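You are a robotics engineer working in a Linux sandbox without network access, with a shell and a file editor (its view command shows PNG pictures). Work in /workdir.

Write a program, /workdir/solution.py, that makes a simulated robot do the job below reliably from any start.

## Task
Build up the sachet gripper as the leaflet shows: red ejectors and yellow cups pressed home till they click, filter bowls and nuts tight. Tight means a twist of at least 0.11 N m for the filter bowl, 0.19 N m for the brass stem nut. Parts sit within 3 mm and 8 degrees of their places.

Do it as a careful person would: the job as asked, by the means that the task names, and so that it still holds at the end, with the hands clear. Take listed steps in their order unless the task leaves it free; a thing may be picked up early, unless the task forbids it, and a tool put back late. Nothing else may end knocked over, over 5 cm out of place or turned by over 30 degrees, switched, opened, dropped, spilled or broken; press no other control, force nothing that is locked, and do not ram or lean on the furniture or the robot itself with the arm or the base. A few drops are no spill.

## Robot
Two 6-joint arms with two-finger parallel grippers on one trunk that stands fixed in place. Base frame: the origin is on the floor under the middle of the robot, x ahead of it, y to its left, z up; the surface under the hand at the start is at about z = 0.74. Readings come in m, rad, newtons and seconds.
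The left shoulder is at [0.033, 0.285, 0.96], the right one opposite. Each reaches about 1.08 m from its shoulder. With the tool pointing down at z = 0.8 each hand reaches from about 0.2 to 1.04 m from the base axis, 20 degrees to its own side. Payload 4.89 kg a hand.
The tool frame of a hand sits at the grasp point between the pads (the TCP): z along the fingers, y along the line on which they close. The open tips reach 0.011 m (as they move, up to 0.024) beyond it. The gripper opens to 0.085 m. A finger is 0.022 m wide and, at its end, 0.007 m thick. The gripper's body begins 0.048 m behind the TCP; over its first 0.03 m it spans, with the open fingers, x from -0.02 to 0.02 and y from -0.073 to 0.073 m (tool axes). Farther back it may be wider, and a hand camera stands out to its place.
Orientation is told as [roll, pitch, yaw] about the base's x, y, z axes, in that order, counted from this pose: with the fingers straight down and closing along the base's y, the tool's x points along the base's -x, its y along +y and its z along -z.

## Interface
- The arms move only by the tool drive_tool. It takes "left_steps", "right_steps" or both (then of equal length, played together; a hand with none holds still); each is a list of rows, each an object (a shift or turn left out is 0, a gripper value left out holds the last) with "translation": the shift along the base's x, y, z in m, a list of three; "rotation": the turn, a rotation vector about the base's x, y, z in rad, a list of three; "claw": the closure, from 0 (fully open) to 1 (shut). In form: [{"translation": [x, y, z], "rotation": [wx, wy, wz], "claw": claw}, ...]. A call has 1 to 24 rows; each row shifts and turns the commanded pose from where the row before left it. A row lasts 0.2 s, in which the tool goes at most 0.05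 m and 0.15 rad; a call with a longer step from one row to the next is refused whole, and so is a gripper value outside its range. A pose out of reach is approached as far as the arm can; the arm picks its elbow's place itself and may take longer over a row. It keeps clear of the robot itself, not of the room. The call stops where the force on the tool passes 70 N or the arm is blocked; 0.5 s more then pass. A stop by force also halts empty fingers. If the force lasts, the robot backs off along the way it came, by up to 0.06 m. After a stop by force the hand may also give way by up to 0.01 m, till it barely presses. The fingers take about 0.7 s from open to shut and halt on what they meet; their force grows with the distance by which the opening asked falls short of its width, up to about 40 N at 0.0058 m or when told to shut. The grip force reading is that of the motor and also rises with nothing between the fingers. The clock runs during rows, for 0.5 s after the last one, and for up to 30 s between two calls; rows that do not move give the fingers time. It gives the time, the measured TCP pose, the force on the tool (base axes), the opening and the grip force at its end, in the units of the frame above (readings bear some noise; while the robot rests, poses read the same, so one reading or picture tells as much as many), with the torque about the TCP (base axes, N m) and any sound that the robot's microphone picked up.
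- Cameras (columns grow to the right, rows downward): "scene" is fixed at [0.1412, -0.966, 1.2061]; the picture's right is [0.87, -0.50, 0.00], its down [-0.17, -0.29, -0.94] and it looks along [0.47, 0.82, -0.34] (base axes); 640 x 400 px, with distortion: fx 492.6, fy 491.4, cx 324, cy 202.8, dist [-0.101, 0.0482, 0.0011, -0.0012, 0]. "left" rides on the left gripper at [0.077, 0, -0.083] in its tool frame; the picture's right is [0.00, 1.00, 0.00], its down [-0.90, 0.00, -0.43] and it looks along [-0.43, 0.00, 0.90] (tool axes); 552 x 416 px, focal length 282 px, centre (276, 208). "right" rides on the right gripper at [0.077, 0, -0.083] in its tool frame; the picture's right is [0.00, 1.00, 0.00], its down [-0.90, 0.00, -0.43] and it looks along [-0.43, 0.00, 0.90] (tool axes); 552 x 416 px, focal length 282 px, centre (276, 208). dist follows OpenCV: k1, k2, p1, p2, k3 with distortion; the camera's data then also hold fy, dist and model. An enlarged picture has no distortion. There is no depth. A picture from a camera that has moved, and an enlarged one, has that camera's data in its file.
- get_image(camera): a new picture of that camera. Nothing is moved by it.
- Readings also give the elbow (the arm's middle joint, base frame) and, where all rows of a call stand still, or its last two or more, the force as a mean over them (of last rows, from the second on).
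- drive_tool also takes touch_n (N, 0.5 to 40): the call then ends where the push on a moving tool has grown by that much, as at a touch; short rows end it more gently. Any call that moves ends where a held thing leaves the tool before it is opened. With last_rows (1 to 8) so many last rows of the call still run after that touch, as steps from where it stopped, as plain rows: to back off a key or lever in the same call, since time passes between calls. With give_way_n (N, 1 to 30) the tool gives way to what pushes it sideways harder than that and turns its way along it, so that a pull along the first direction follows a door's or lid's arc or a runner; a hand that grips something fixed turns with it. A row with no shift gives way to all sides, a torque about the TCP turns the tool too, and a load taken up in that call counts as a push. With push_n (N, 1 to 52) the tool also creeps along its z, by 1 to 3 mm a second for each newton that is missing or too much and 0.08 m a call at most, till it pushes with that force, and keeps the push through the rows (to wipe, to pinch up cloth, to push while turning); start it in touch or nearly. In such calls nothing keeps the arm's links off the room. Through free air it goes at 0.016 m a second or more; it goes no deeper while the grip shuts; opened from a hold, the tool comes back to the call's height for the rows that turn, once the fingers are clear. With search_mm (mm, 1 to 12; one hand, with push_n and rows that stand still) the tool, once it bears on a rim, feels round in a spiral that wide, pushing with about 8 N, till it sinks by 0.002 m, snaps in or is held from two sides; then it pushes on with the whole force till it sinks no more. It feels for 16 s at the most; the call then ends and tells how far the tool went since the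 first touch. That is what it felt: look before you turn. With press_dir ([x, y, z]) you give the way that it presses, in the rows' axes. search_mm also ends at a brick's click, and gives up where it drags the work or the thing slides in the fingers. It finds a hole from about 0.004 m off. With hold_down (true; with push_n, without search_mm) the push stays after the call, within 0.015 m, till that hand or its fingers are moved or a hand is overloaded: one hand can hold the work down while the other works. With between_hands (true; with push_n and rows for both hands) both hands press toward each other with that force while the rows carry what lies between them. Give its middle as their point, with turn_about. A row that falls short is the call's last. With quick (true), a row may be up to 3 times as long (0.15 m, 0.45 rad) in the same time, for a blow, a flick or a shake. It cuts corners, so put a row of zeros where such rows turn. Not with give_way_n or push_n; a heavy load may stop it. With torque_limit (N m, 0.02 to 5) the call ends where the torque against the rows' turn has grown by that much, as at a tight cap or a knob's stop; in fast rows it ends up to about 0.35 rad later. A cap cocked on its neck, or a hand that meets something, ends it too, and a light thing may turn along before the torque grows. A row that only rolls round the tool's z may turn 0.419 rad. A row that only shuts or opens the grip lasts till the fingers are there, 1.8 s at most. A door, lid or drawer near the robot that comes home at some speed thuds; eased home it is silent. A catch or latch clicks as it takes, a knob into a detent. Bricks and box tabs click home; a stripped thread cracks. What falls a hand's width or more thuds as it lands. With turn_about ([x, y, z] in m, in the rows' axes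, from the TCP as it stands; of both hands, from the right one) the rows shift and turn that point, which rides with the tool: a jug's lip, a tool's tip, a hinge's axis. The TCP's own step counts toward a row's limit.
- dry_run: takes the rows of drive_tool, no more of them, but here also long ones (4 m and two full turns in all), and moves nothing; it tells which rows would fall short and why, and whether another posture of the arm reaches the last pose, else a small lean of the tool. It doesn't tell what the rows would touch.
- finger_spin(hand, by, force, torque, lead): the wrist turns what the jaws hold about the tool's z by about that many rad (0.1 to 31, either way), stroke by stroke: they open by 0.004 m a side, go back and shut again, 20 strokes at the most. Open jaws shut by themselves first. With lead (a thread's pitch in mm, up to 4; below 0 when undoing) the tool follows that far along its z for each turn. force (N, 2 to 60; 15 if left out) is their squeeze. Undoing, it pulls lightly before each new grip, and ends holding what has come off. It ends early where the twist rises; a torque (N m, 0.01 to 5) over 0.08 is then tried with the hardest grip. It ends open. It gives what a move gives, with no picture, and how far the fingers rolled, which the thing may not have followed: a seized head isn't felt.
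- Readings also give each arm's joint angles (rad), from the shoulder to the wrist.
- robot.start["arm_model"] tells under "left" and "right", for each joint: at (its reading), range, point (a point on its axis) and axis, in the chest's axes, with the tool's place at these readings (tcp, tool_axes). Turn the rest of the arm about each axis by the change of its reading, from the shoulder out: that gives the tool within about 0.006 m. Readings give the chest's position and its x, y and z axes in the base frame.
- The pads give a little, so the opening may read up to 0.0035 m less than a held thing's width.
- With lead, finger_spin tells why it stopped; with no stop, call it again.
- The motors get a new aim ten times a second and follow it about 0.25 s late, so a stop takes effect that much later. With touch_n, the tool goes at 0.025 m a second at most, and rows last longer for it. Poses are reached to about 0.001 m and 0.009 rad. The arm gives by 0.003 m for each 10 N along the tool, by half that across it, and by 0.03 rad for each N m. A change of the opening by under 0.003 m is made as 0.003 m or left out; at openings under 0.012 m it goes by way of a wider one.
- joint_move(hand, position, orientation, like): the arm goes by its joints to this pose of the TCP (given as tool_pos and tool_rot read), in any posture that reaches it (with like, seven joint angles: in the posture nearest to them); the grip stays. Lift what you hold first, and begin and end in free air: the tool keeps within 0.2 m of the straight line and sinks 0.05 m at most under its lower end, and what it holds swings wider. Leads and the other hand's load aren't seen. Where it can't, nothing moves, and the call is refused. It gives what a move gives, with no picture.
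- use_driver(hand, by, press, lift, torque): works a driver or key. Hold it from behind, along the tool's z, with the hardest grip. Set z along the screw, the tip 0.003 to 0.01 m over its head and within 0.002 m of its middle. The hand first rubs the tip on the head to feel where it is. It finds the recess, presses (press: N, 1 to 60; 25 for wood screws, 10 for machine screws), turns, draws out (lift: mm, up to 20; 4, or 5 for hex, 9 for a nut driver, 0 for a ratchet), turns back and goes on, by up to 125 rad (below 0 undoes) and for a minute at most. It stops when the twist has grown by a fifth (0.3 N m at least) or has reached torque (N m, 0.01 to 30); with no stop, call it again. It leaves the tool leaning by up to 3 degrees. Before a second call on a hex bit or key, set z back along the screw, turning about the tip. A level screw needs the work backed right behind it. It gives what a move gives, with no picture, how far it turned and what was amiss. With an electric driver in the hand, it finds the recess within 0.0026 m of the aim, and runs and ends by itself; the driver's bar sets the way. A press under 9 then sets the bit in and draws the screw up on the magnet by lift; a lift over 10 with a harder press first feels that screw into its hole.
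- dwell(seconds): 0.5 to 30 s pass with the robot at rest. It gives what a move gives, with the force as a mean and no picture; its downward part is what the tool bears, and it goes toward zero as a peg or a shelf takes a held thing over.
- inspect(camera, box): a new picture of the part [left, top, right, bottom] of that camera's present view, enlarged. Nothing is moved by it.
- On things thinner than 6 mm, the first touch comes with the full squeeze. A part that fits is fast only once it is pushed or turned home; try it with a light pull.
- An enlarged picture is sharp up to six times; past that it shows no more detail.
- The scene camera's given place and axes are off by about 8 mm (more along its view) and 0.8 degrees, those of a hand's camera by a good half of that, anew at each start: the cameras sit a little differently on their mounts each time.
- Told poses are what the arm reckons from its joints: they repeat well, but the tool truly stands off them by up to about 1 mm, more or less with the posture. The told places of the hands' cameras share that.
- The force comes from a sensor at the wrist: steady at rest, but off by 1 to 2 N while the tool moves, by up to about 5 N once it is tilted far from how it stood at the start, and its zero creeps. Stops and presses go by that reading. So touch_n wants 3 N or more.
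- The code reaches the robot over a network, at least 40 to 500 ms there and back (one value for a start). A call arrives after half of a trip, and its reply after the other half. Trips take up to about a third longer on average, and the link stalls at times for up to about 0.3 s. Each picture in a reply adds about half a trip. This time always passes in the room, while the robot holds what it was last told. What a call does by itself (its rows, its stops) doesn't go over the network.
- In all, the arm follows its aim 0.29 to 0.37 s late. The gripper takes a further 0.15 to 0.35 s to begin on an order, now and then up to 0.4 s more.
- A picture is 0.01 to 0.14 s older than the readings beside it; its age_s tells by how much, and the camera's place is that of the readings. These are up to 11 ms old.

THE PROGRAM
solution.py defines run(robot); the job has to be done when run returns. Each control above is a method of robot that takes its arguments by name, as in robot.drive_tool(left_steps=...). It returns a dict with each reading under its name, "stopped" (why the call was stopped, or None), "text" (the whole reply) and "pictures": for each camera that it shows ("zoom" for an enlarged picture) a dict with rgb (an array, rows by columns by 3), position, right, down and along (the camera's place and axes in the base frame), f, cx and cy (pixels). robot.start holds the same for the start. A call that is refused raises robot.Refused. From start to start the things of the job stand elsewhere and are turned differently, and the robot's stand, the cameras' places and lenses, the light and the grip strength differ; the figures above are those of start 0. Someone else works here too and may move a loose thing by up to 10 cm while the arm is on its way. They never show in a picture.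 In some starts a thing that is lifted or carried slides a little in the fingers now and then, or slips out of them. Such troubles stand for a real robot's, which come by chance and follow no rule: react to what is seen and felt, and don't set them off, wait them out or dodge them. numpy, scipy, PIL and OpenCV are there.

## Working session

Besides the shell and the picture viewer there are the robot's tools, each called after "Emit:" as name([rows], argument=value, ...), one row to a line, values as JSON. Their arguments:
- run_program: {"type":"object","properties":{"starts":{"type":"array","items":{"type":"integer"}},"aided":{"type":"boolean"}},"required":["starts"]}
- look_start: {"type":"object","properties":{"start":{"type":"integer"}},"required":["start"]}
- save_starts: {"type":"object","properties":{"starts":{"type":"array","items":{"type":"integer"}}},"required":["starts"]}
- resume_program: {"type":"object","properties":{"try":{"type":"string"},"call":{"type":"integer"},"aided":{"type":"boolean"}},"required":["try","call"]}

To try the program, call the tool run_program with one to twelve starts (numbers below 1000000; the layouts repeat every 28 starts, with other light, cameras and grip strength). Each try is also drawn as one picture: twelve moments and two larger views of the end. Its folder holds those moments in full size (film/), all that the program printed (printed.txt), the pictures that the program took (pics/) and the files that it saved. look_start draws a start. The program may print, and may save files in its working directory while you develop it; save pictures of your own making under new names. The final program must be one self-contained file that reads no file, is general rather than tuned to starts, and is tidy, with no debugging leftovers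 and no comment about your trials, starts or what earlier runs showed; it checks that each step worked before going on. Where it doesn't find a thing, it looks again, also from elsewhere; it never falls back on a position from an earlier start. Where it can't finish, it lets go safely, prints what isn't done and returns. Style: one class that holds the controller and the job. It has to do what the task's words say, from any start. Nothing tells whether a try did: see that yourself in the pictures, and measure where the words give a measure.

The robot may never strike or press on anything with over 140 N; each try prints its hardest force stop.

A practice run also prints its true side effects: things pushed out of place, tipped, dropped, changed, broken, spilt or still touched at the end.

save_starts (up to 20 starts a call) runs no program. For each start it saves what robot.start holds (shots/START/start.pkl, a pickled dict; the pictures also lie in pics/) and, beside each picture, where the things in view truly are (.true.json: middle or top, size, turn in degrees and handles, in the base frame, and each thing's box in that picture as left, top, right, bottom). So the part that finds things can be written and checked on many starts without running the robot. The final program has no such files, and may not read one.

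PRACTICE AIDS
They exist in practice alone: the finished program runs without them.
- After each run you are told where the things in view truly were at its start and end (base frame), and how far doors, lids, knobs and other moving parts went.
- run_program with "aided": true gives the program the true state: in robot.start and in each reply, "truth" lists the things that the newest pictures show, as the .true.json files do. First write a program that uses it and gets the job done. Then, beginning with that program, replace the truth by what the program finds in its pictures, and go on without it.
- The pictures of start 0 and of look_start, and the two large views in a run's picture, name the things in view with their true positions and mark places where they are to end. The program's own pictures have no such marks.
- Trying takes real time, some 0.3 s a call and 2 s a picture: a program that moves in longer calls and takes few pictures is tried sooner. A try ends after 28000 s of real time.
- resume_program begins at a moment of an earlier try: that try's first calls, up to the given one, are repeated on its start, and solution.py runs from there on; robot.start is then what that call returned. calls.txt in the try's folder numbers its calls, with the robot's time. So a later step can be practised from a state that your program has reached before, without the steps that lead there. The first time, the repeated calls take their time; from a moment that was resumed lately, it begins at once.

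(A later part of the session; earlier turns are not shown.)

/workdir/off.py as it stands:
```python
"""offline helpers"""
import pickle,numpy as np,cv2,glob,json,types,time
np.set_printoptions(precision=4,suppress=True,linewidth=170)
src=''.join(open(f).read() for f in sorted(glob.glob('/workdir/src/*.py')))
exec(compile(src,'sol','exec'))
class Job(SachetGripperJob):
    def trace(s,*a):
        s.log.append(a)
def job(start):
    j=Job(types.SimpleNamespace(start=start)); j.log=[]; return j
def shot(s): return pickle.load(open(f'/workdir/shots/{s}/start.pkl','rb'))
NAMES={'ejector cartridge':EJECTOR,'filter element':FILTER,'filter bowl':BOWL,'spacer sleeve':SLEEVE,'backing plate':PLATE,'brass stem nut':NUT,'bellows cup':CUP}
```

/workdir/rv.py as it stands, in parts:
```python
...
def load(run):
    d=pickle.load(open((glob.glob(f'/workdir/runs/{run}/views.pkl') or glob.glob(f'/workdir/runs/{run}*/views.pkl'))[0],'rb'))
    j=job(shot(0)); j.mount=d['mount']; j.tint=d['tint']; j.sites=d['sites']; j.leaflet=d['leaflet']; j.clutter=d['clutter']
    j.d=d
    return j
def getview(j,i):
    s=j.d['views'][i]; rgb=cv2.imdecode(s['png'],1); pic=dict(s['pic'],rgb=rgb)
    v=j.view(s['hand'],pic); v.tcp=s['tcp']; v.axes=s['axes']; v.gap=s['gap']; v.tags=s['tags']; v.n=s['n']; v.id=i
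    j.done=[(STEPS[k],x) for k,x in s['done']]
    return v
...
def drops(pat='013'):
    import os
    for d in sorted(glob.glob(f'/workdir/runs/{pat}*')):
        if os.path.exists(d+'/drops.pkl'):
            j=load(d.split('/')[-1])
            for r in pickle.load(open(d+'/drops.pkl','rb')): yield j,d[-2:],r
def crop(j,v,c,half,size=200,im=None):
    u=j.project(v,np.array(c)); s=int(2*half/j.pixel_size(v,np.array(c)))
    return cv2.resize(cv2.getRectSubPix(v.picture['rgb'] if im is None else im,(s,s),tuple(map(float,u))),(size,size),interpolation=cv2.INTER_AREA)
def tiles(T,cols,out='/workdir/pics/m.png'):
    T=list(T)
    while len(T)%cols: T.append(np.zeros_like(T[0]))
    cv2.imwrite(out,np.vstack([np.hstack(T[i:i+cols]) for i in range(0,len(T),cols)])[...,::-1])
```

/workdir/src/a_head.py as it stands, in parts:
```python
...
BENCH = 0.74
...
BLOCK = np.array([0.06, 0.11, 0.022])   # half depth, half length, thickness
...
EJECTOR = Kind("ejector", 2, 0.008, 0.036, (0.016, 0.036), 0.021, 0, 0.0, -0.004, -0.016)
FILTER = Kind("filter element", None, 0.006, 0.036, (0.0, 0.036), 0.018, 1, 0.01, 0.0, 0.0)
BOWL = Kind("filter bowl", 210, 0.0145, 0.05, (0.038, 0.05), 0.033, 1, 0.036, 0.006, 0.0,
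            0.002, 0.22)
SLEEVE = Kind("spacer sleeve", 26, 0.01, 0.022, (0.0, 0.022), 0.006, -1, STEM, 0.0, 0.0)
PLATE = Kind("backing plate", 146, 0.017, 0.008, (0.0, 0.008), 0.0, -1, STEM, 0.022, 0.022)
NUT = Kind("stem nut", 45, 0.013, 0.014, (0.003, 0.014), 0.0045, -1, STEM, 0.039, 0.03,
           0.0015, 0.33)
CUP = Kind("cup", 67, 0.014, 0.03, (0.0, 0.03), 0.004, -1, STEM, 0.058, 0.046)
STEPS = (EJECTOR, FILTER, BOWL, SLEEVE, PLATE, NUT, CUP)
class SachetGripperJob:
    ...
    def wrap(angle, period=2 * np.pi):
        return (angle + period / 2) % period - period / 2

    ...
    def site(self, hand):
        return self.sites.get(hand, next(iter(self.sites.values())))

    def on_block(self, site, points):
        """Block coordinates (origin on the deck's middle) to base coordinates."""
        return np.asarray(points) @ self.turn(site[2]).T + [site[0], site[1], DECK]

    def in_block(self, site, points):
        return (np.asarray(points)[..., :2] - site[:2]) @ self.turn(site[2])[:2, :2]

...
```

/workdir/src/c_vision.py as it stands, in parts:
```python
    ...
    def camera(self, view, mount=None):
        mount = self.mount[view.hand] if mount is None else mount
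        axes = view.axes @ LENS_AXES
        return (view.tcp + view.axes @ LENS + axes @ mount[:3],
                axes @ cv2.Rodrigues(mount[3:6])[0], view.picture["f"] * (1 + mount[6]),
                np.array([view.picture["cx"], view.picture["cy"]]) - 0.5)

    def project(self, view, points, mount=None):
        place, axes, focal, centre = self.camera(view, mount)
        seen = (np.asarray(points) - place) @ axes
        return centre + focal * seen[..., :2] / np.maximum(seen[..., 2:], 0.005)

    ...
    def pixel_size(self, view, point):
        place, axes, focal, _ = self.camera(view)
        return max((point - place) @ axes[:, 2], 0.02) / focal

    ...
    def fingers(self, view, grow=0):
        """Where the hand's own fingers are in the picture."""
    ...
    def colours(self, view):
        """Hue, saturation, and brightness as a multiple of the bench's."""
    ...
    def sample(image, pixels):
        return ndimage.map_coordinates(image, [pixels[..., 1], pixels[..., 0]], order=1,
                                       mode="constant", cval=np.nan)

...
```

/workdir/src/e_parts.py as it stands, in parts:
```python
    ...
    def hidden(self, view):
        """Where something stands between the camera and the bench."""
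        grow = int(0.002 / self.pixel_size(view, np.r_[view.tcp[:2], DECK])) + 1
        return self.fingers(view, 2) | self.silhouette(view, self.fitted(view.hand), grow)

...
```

View /workdir/pics/m.png

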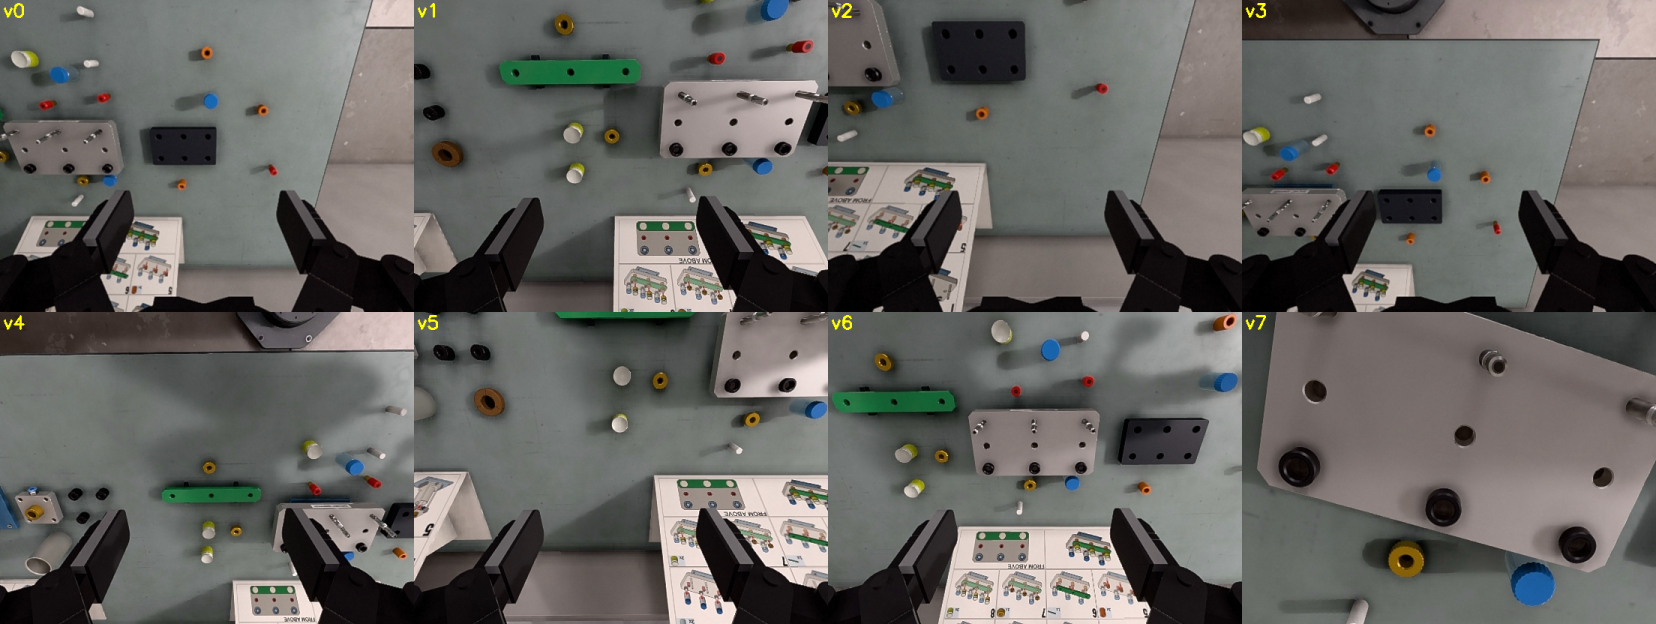

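```bash
cd /workdir && cat > t13.py <<'E'
from rv import *
import sys
T=[]
for run in sys.argv[1:]:
    j=load(run); site=j.sites['right']
    gx,gy=np.meshgrid(np.arange(-0.4,0.36,0.004),np.arange(0.62,-0.6,-0.004),indexing='xy')
    P=np.stack([gx+site[0],gy+site[1],0*gx+BENCH+0.008],-1)
    free=np.zeros(gx.shape); dark=np.zeros(gx.shape); seen=np.zeros(gx.shape)
    for i in range(21):
        v=j.colours(getview(j,i)); j.done=[]
        rgb=cv2.GaussianBlur(v.rgb/j.tint[v.hand],(0,0),1.5)+1
        ratio=rgb/rgb[...,1:2]
        green=2*rgb[...,1]/(rgb[...,0]+rgb[...,2])
        hid=j.hidden(v)|j.fingers(v,10)
        u=j.project(v,P)
        ok=j.sample(np.float32(hid),u)<0.01
        b=j.sample(v.bright,u); g=j.sample(green,u); viv=j.sample(v.vivid,u)
        seen+=ok
        free+=ok&(g>1.03)&(viv<0.35)&(b<1.3)&(b>0.12)
        dark+=ok&(b<0.6)&(g<1.01)
    im=np.zeros(gx.shape+(3,),'u1'); im[seen>0]=(90,90,90); im[free>0]=(0,140,0); im[(dark>0)&(free==0)]=(255,0,0); im[(dark>=free)&(free>0)]=(255,200,0)
    im=cv2.resize(im.transpose(1,0,2)[::-1].copy(),None,fx=1.8,fy=1.8,interpolation=0); cv2.putText(im,run,(4,14),0,0.5,(255,255,255)); T.append(im)
tiles(T,3)
E
python3 t13.py 012_start28 012_start29 012_start30 012_start31 012_start32 012_start34 012_start35 012_start36 012_start37 012_start38 012_start40 012_start41
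```

```text
(no output)
```

View /workdir/pics/m.png

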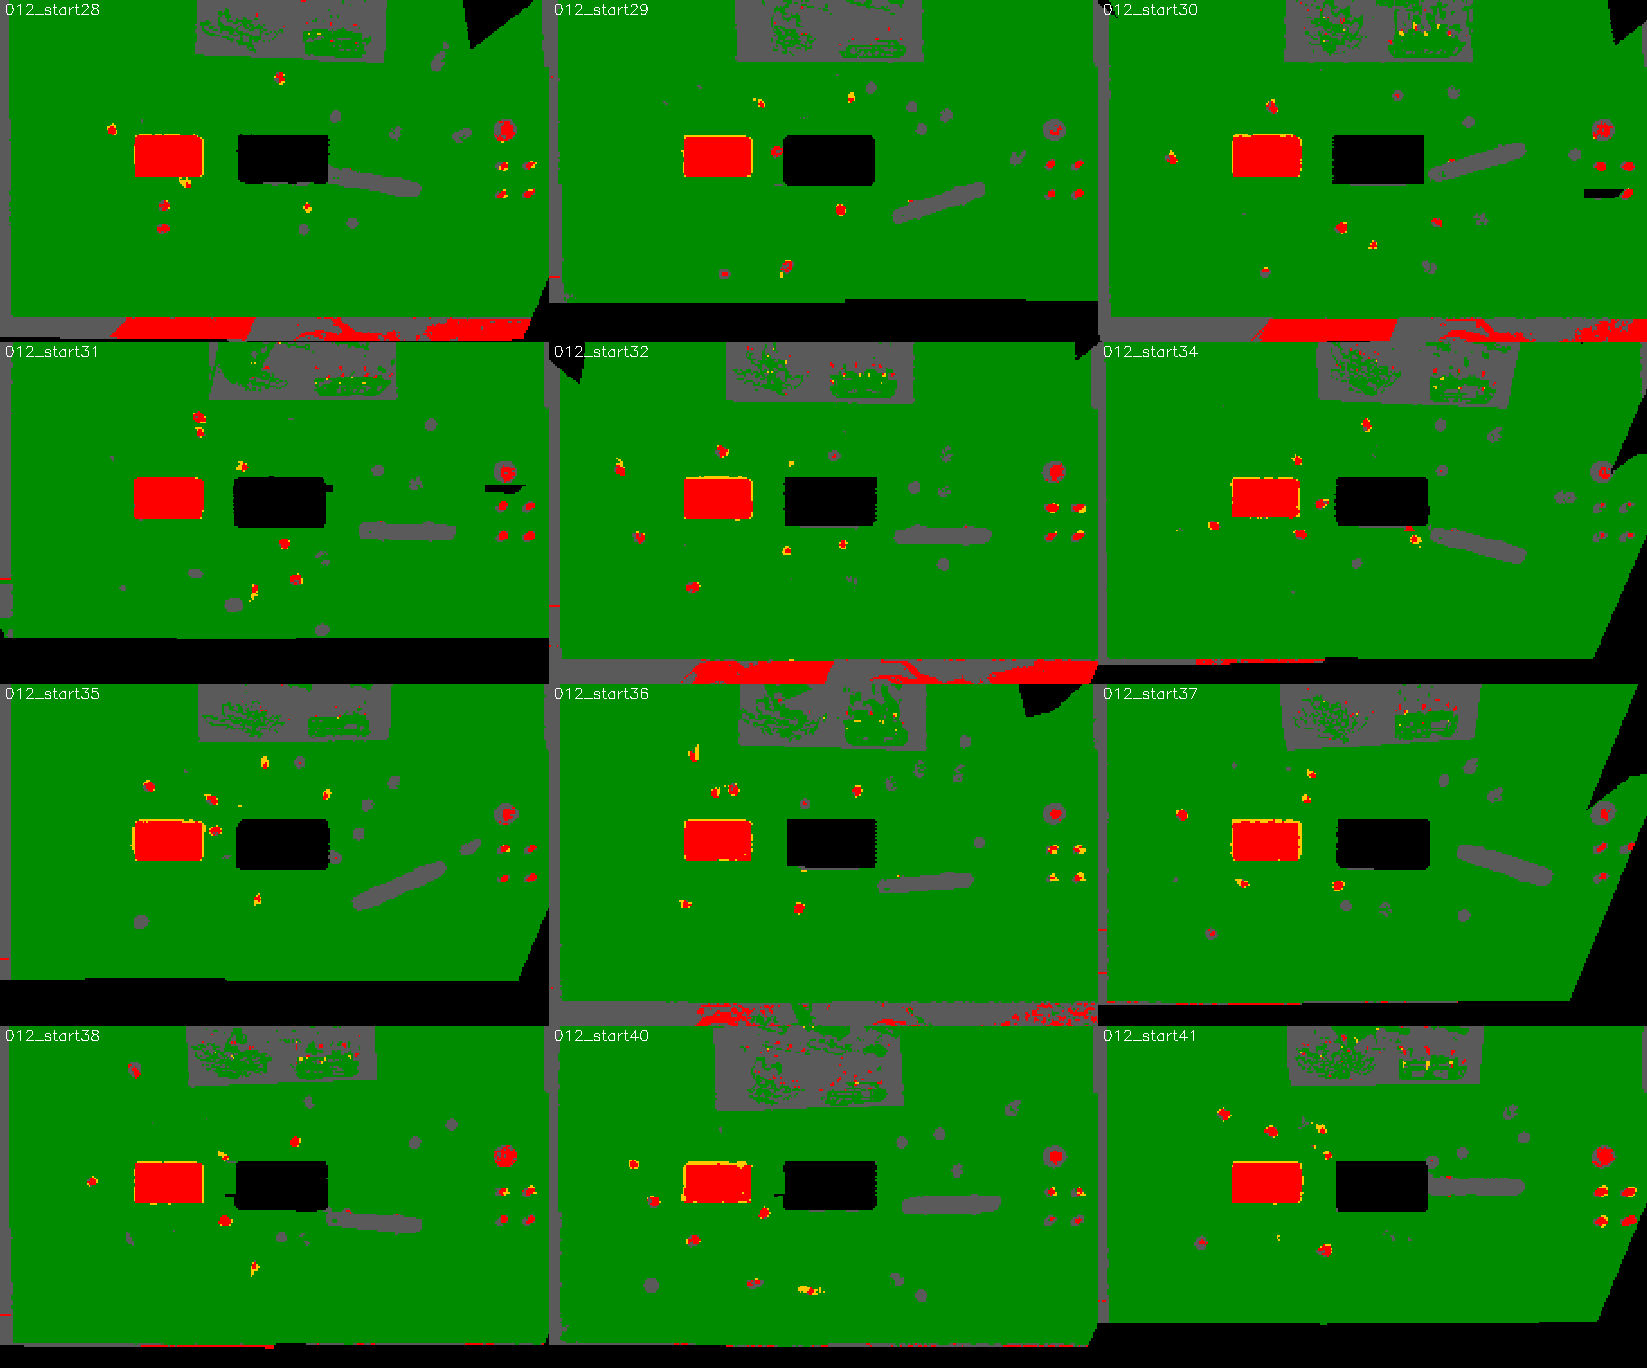

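```bash
cd /workdir && cp -r src src_v1 && cat > t14.py <<'E'
from rv import *
from scipy.optimize import minimize
import sys
# colour, radius, low, high  (first = main)
LAY={EJECTOR:[('red',0.008,0.016,0.036),('brass',0.0055,0,0.016)],
     FILTER:[('white',0.006,0,0.036)],
     BOWL:[('blue',0.0145,0.038,0.05),('clear',0.014,0,0.038)],
     SLEEVE:[('orange',0.01,0,0.022)],
     PLATE:[('green',0.017,0,0.008)],
     NUT:[('brass',0.013,0.003,0.014),('brass',0.009,0,0.003)],
     CUP:[('yellow',0.014,0,0.018),('white',0.0125,0.018,0.03)]}
HUE=dict(red=(2,17),brass=(45,10),blue=(210,17),orange=(26,10),green=(146,17),yellow=(67,17))
def paint(j,v,c,size,hid):
    j.colours(v)
    if c in HUE:
        off=j.wrap(v.hue-HUE[c][0],360)/HUE[c][1]
        return np.minimum(v.vivid/0.7,1)*np.exp(-off**4)
    rgb=v.rgb/j.tint[v.hand]
    if c=='clear':
        return np.clip(((rgb[...,2]+5)/(rgb[...,1]+5)-1.03)/0.07,0,1)*(v.bright>0.5)
    b=v.bright+0.05
    k=int(size)|1
    lift=np.log(b/cv2.morphologyEx(cv2.blur(b,(3,3)),cv2.MORPH_OPEN,np.ones((k,k))))+2*np.minimum(v.warm-0.98,0)
    lift=np.where(v.vivid<0.25,lift,0)
    return lift
T=[]
for j,s,r in drops():
    kind=STEPS[r['kind']]
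    if kind not in (FILTER,CUP,BOWL): continue
    if kind is BOWL and len(sys.argv)<2 or kind is not BOWL and len(sys.argv)>1: continue
    for k in (2,4):
        v=getview(j,r['first']+k); c=np.array(r['truth']['centre'])
        im=paint(j,v,LAY[kind][-1][0],(0.02 if kind is FILTER else 0.035)/j.pixel_size(v,c),None)
        T.append(crop(j,v,c,0.045,200)); T.append(crop(j,v,c,0.045,200,np.repeat((np.clip(im,0,1)*255).astype('u1')[...,None],3,2)))
tiles(T,8)
E
python3 t14.py; cp pics/m.png pics/m2.png; python3 t14.py b
```

```text
(no output)
```

View /workdir/pics/m2.png

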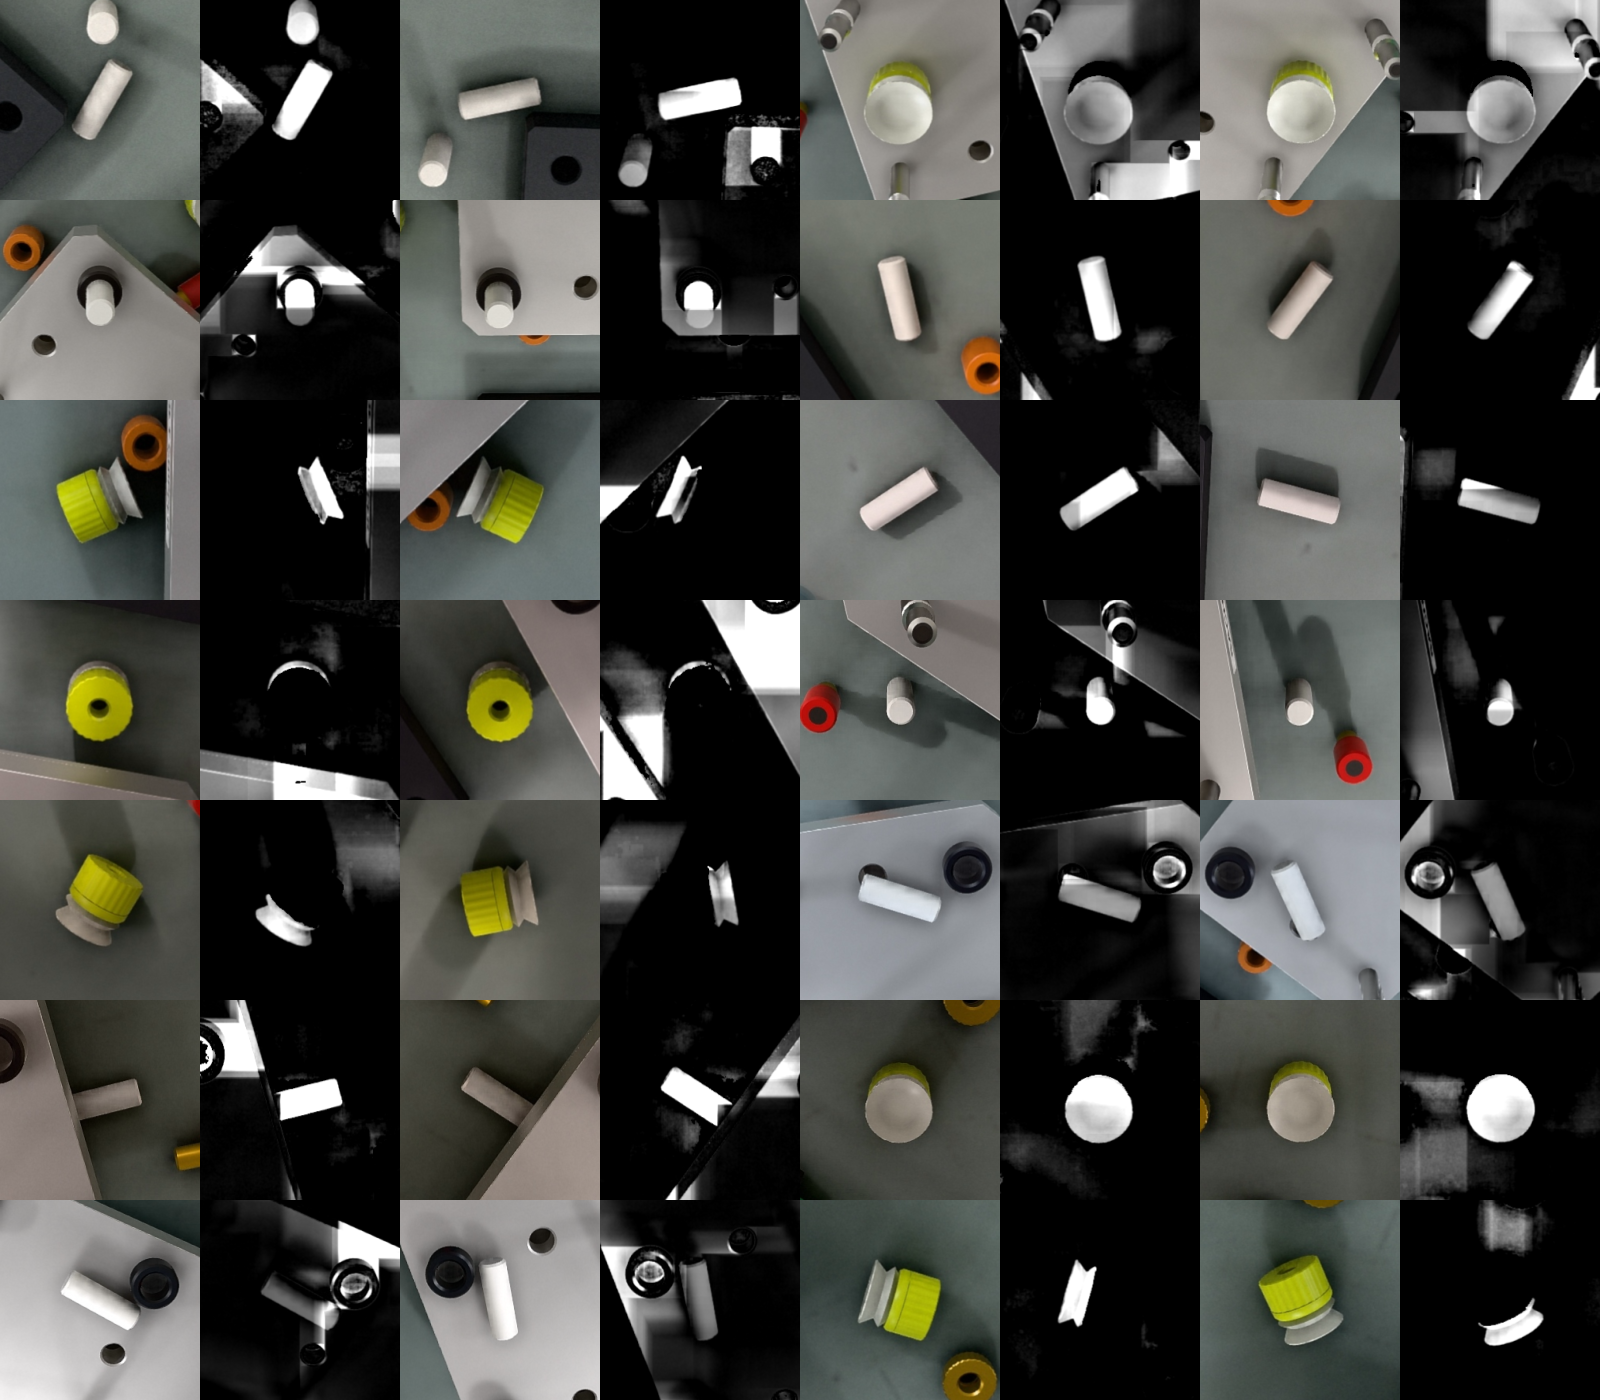

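View /workdir/pics/m.png

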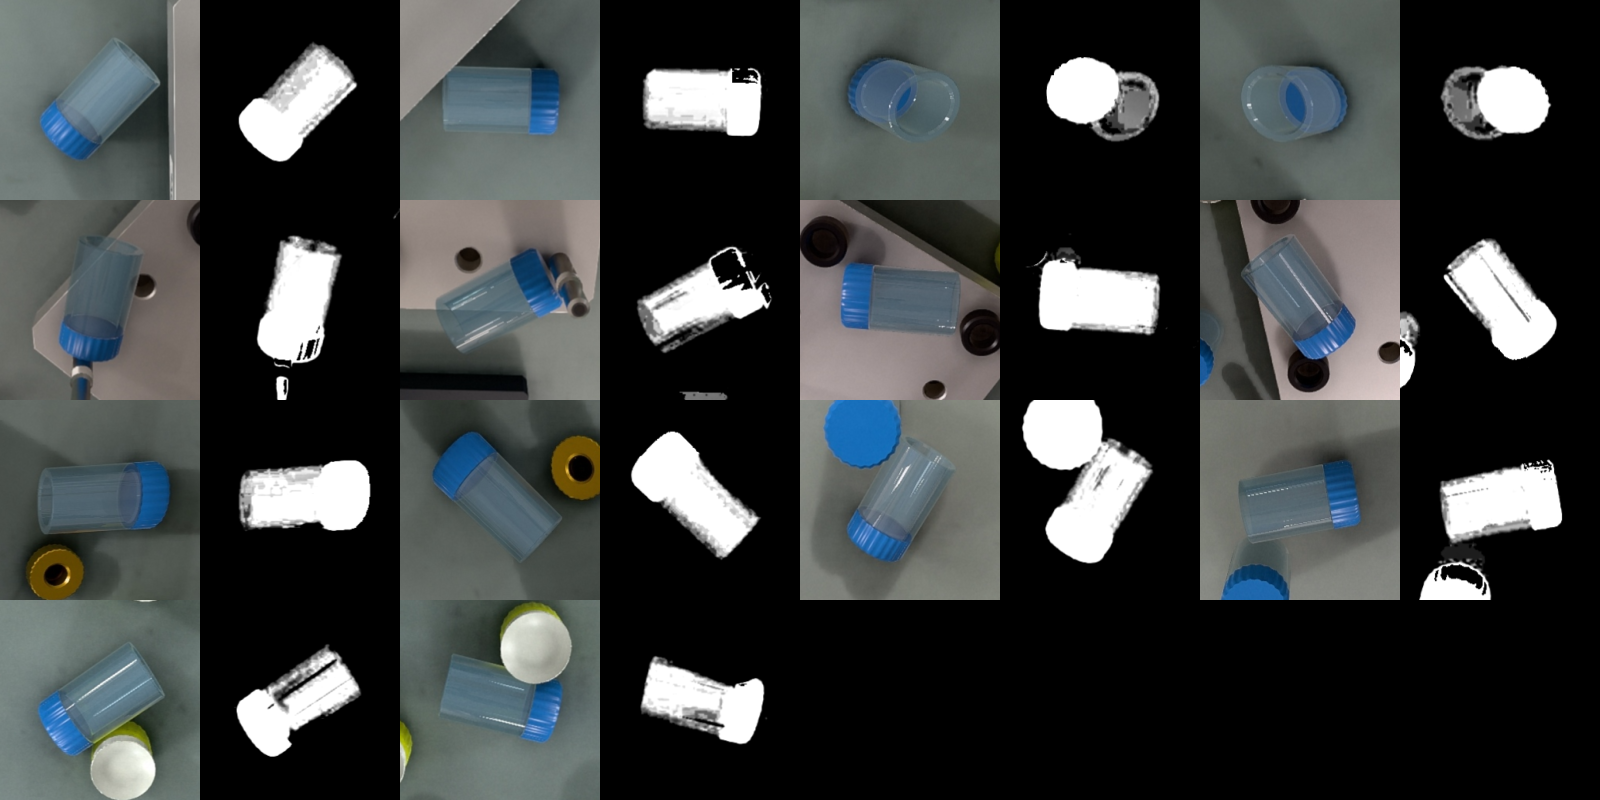

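```bash
cd /workdir && cat > t15.py <<'E'
from rv import *
# oblique views of the pedestal and the leaflet, with the model drawn in
T=[]
for run in ('012_start32','012_start41'):
    j=load(run); best=[]
    for i,s in enumerate(j.d['views']):
        v=getview(j,i); site=j.site(v.hand); cam=j.camera(v)[0]
        b=j.in_block(site,cam); out=np.abs(b)-BLOCK[:2]
        for ax in (0,1):
            e=np.zeros(3); e[ax]=np.sign(b[ax])*BLOCK[ax]; e[2]=-0.045; p=j.on_block(site,e); u=j.project(v,p)
            if out[ax]>0 and 60<u[0]<490 and 40<u[1]<300: best.append((ax,out[ax]/(cam[2]-BENCH),i,p))
    for ax in (0,1):
        for _,sl,i,p in sorted([b for b in best if b[0]==ax],key=lambda b:-b[1])[:2]:
            v=getview(j,i); site=j.site(v.hand)
            im=np.clip(v.picture['rgb']*1.6,0,255).astype('u1'); u=j.project(v,p); h=0.13/j.pixel_size(v,p); k=400/h
            M=np.array([[k,0,400-k*u[0]],[0,k,200-k*u[1]]]); im=cv2.warpAffine(im,M,(800,400),flags=cv2.INTER_CUBIC)
            for hx,hy,z,c in ((0.05,0.078,-0.049,(255,255,0)),(0.035,0.065,-0.049,(255,0,255))):
                q=j.project(v,j.on_block(site,[[hx,hy,z],[-hx,hy,z],[-hx,-hy,z],[hx,-hy,z]]))@M[:,:2].T+M[:,2]
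                cv2.polylines(im,[q.astype(np.int32)],True,c,1)
            cv2.putText(im,f'{run} v{i} slope {sl:.2f}',(4,20),0,0.6,(255,255,0)); T.append(im)
tiles(T,2)
E
python3 t15.py; python3 -c "
import json;d=json.load(open('shots/0/pics/'+[f for f in __import__('os').listdir('shots/0/pics') if 'scene.true' in f][0]))
d=d if isinstance(d,list) else d.get('things',d)
for t in d:
    if 'ejec' not in t['name'] and 'filter' not in t['name'] and 'sleeve' not in t['name']: print(t)
" 2>&1 | cut -c1-250
```

```text
{'name': 'backing plate', 'centre': [0.58, -0.355, 0.756], 'size': [0.216, 0.034, 0.008], 'yaw': -100.0, 'tilt': 0, 'foot_top_z': [0.752, 0.76], 'box': [338, 268, 403, 338]}
{'name': 'brass stem nut', 'centre': [0.728, -0.272, 0.747], 'size': [0.026, 0.025, 0.014], 'yaw': 123.0, 'tilt': 0, 'foot_top_z': [0.74, 0.754], 'box': [399, 260, 412, 271]}
{'name': 'bellows cup', 'centre': [0.685, -0.551, 0.755], 'size': [0.028, 0.028, 0.03], 'yaw': 22.0, 'tilt': 0, 'foot_top_z': [0.74, 0.77], 'box': [486, 328, 508, 355]}
{'name': 'brass stem nut', 'centre': [0.475, -0.202, 0.747], 'size': [0.026, 0.025, 0.014], 'yaw': 19.0, 'tilt': 0, 'foot_top_z': [0.74, 0.754], 'box': [269, 274, 282, 286]}
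{'name': 'bellows cup', 'centre': [0.846, -0.501, 0.755], 'size': [0.028, 0.028, 0.03], 'yaw': 0.0, 'tilt': 0, 'foot_top_z': [0.74, 0.77], 'box': [529, 287, 549, 310]}
```

View /workdir/pics/m.png

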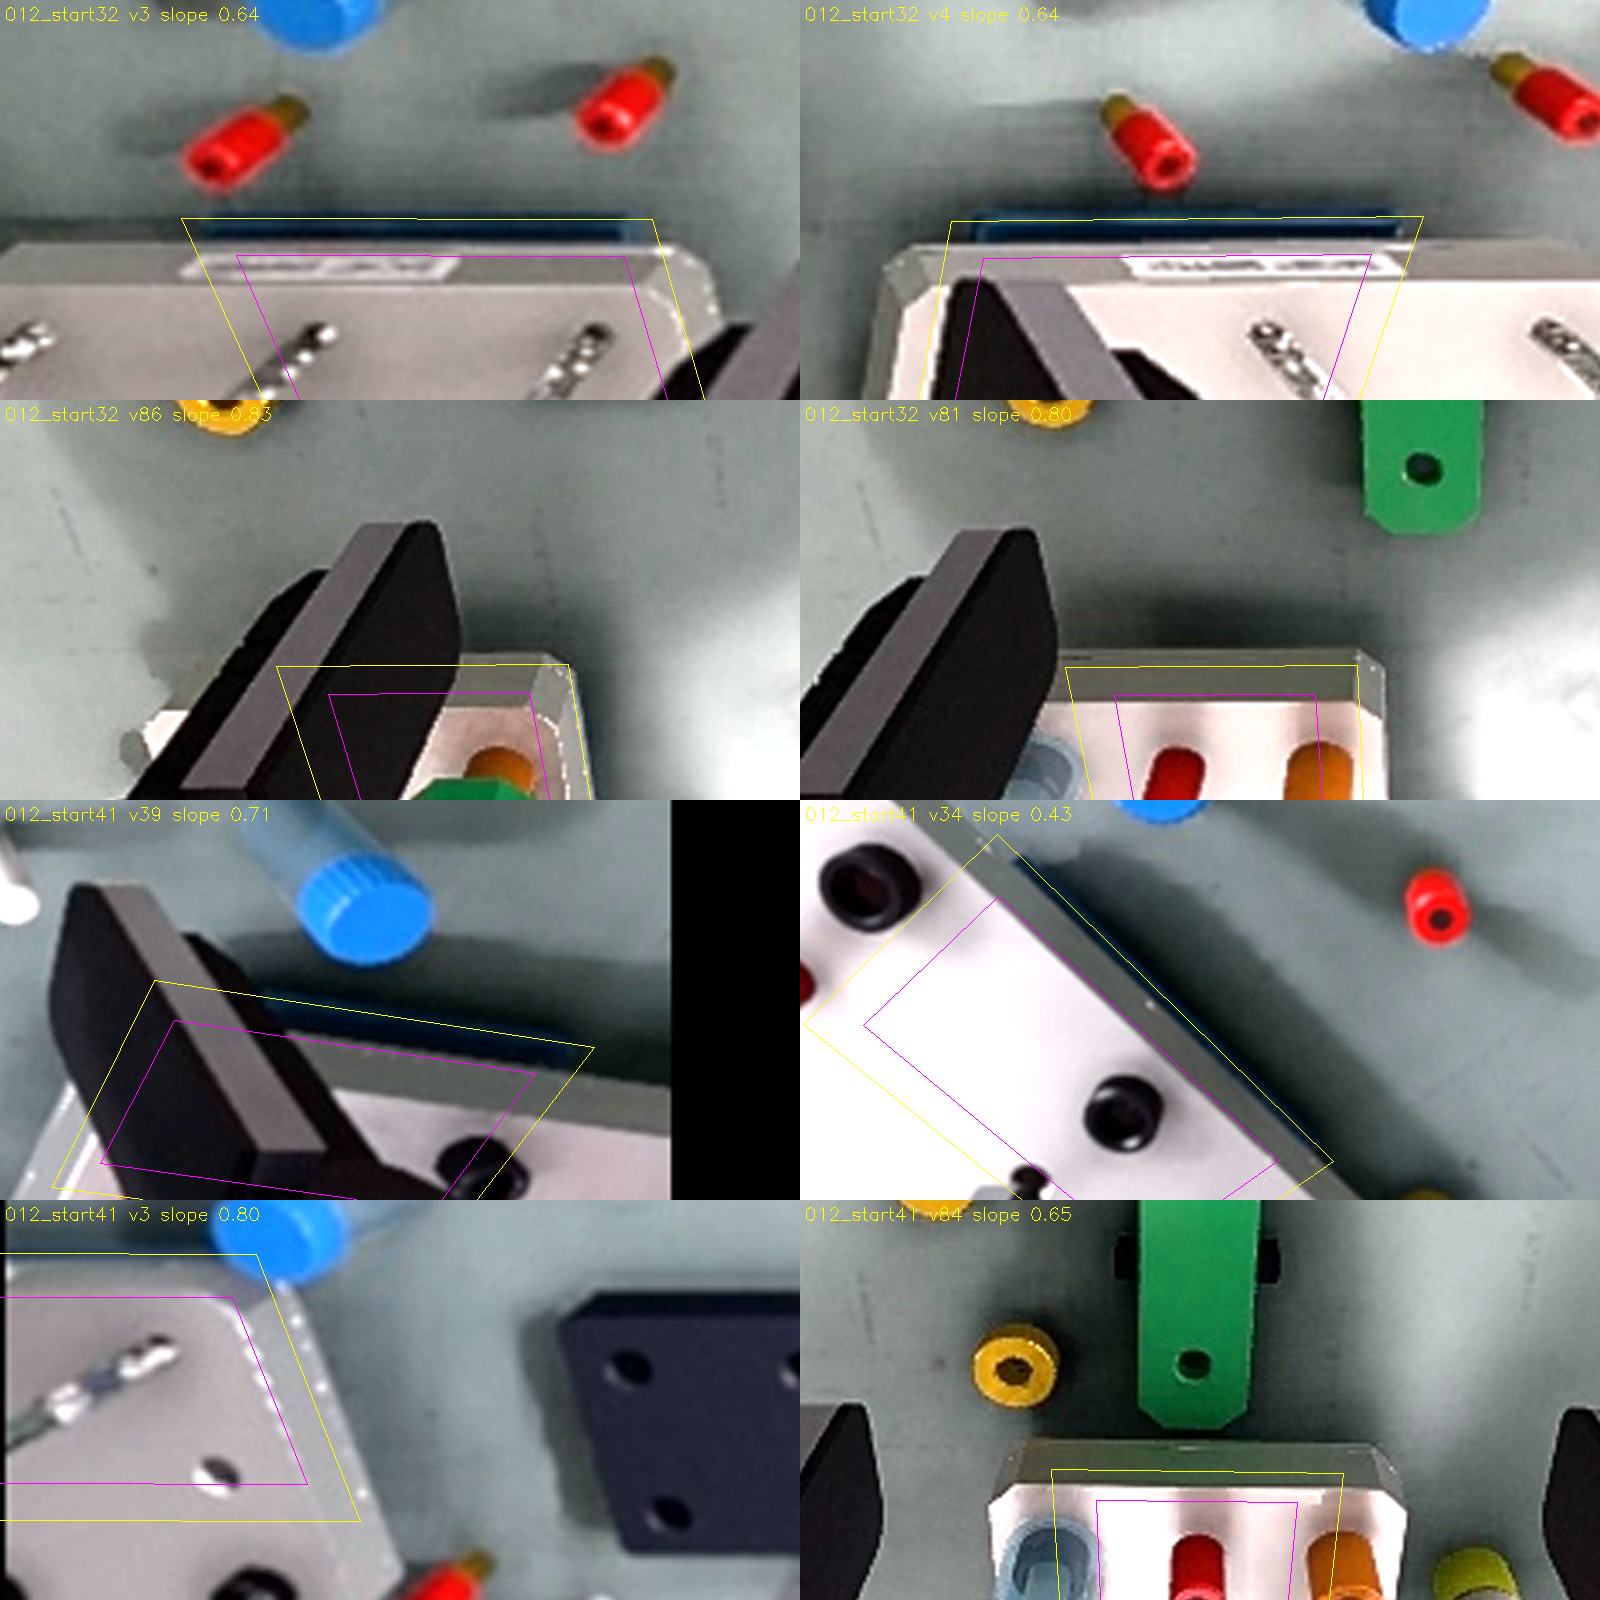

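```bash
cd /workdir && grep -h -o -i "[a-z ]*short[^;]*" runs/*/log.txt | sort | uniq -c | head; grep -h -o "heard: [a-z ,]*" runs/*/log.txt | sort | uniq -c; grep -h -o "stopped[^;]*" runs/*/log.txt | sed 's/[0-9.]\+/N/g' | sort | uniq -c; grep -n "stroke\|snap\|enter" runs/012_start41/log.txt | cut -c1-60 | tail -42 | awk '{printf "%s | ", $0}'; grep -n -A12 "enter ejector" runs/012_start41/log.txt | head -24 | cut -c1-260
```

```text
      1  short by 0.009 m and 0.0 rad)
      1  short by 0.01 m and 0.0 rad)
      1  short by 0.044 m and 0.0 rad)
      1  short by 0.045 m and 0.0 rad)
     78 heard: snap
     35 heard: thud
      1 heard: thud, thud
     26 stopped in row N (left hand): it sank and bears again, or is held from two sides
    166 stopped in row N (left hand): the force on the tool changed by as much as was asked
      4 stopped in row N (left hand): the held thing left the tool
     54 stopped in row N (left hand): the torque grew by the amount asked
      9 stopped in row N (right hand): it sank and bears again, or is held from two sides
    136 stopped in row N (right hand): the force on the tool changed by as much as was asked
      3 stopped in row N (right hand): the held thing left the tool
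    106 stopped in row N (right hand): the torque grew by the amount asked
263:[256 394s] stroke 5.7 18.85 | 267:[259 405s] stroke 11.4 18.85 | 271:[262 417s] stroke 17.1 18.85 | 275:[265 426s] stroke 18.64 18.85 | 295:[284 452s] enter spacer sleeve 0.0375 | 298:[286 462s] enter spacer sleeve -0.0001 | 315:[302 485s] enter spacer sleeve 0.0002 | 331:[317 505s] enter spacer sleeve -0.0004 | 351:[336 530s] enter backing plate 0.0003 | 367:[351 549s] enter stem nut -0.0001 | 371:[354 558s] stroke 5.71 37.7 | 375:[357 570s] stroke 11.41 37.7 | 379:[360 582s] stroke 17.11 37.7 | 383:[363 593s] stroke 22.81 37.7 | 387:[366 604s] stroke 28.51 37.7 | 391:[369 617s] stroke 34.21 37.7 | 395:[372 626s] stroke 37.96 37.7 | 415:[391 651s] enter stem nut -0.0 | 419:[394 660s] stroke 5.71 37.7 | 423:[397 673s] stroke 11.41 37.7 | 427:[400 685s] stroke 17.1 37.7 | 431:[403 697s] stroke 22.8 37.7 | 435:[406 708s] stroke 28.51 37.7 | 439:[409 717s] stroke 34.22 37.7 | 443:[412 725s] stroke 37.83 37.7 | 477:[445 771s] enter stem nut 0.0001 | 481:[448 779s] stroke 5.71 37.7 | 485:[451 790s] stroke 11.42 37.7 | 489:[454 799s] stroke 17.12 37.7 | 493:[457 810s] stroke 22.82 37.7 | 497:[460 819s] stroke 28.53 37.7 | 501:[463 829s] stroke 34.23 37.7 | 505:[466 839s] stroke 38.35 37.7 | 526:[486 865s] enter cup -0.0068 | 527:[487 865s]   . r n=8 {'push_n': 27} p=[0.4862, -0.2858,  | 528:[487 868s] snap -0.0 | 547:[505 888s] enter cup -0.0064 | 548:[506 888s]   . r n=8 {'push_n': 27} p=[0.4859, -0.2007,  | 549:[506 891s] snap -0.0001 | 568:[524 915s] enter cup -0.007 | 569:[525 915s]   . r n=8 {'push_n': 27} p=[0.486, -0.1153, 0 | 570:[525 917s] snap -0.0005 | 58:[72 87s] enter ejector -0.0064
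59-[73 87s]   . l n=8 {'push_n': 27} p=[0.5275, -0.1153, 0.8244] r=[0.0, 0.002, -0.002] F=[-4.7, 5.4, 27.2] Mz=0.02 g=0.0159/37.4 heard: snap
60-[73 90s] snap -0.0001
61-[74 90s]   . l n=1  p=[0.5272, -0.1162, 0.8246] r=[-0.002, 0.003, -0.002] F=[0.6, 0.0, 0.4] Mz=0.01 g=0.0264/0.1 
62-[75 93s]   . l n=2  p=[0.5274, -0.1154, 0.9028] r=[-0.002, 0.002, -0.002] F=[0.8, 0.0, -0.5] Mz=-0.01 g=0.0264/0.1 
63-[76 94s] fitted v25 {kind=ejector foot=[ 0.5283 -0.1154  0.779 ] quality=1.0 shown=1 cover=0.8625 spill=0.0} [-0.     -0.0004  0.    ]
64-[77 94s]   . l n=1  p=[0.5273, -0.1154, 0.9251] r=[0.007, 0.0, -0.002] F=[0.6, -0.3, -0.2] Mz=-0.01 g=0.0264/0.1 
65-[78 95s]   . l n=7  p=[0.6546, -0.079, 0.9254] r=[-0.004, -0.004, -0.872] F=[0.4, 0.0, 0.4] Mz=0.01 g=0.0853/0.0 
66-[79 97s] grasp left {kind=ejector foot=[ 0.6532 -0.0778  0.74  ] quality=1.0 shown=1 cover=0.9976 spill=0.0 sure=1.0} {cost=0.7501 room=0.007 yaw=-0.8727 pitch=0.0 gap=0.034}
67-[80 97s]   . l n=3  p=[0.6529, -0.0781, 0.8114] r=[0.002, 0.004, -0.869] F=[0.7, 0.1, 0.1] Mz=0.01 g=0.0344/0.0 
68-[81 100s] look v27 {kind=ejector foot=[ 0.6532 -0.0772  0.74  ] quality=1.0 shown=1 cover=0.8579 spill=0.0} [0.     0.0006 0.    ]
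69-[82 100s]   . l n=3 {'touch_n': 6} p=[0.6534, -0.0773, 0.7853] r=[0.002, 0.004, -0.869] F=[0.7, 0.0, 0.6] Mz=0.01 g=0.034/0.0 
70-[83 102s]   . l n=1  p=[0.6535, -0.0773, 0.7854] r=[0.002, 0.004, -0.869] F=[0.8, 0.1, 0.8] Mz=0.01 g=0.0159/37.5 
--
78:[90 113s] enter ejector -0.0063
79-[91 113s]   . l n=8 {'push_n': 27} p=[0.5276, -0.2852, 0.8239] r=[-0.003, -0.002, 0.0] F=[-5.1, 4.1, 27.1] Mz=-0.01 g=0.0159/38.0 heard: snap
80-[91 115s] snap -0.0005
81-[92 115s]   . l n=1  p=[0.5282, -0.2854, 0.8231] r=[-0.003, -0.002, 0.0] F=[0.7, 0.0, 0.7] Mz=0.01 g=0.0264/0.1 
82-[93 117s]   . l n=2  p=[0.5274, -0.2854, 0.9001] r=[0.003, 0.002, 0.007] F=[0.7, 0.2, 0.3] Mz=0.01 g=0.0264/0.1 
83-[94 119s] fitted v30 {kind=ejector foot=[ 0.5277 -0.2852  0.779 ] quality=1.0 shown=1 cover=0.8719 spill=0.0} [-0.0003 -0.0003  0.    ]
84-[95 119s]   . l n=1  p=[0.5271, -0.2851, 0.9257] r=[0.002, 0.0, 0.007] F=[0.3, 0.0, 0.1] Mz=-0.02 g=0.0264/0.1 
85-[96 120s]   . l n=19  p=[0.6001, -0.0895, 0.9246] r=[-0.002, -0.004, -2.447] F=[0.0, -0.1, 0.2] Mz=0.01 g=0.0853/0.1 
86-[97 125s] grasp left {kind=ejector foot=[ 0.5993 -0.0896  0.74  ] quality=1.0 shown=1 cover=0.9902 spill=0.0 sure=1.0} {cost=5.3799 room=0.0035 yaw=-2.4435 pitch=-0.2 gap=0.034}
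87-[98 125s]   . l n=2  p=[0.6211, -0.0715, 0.9092] r=[0.0, -0.204, -2.445] F=[0.2, -0.5, 0.5] Mz=-0.02 g=0.034/0.0 
```

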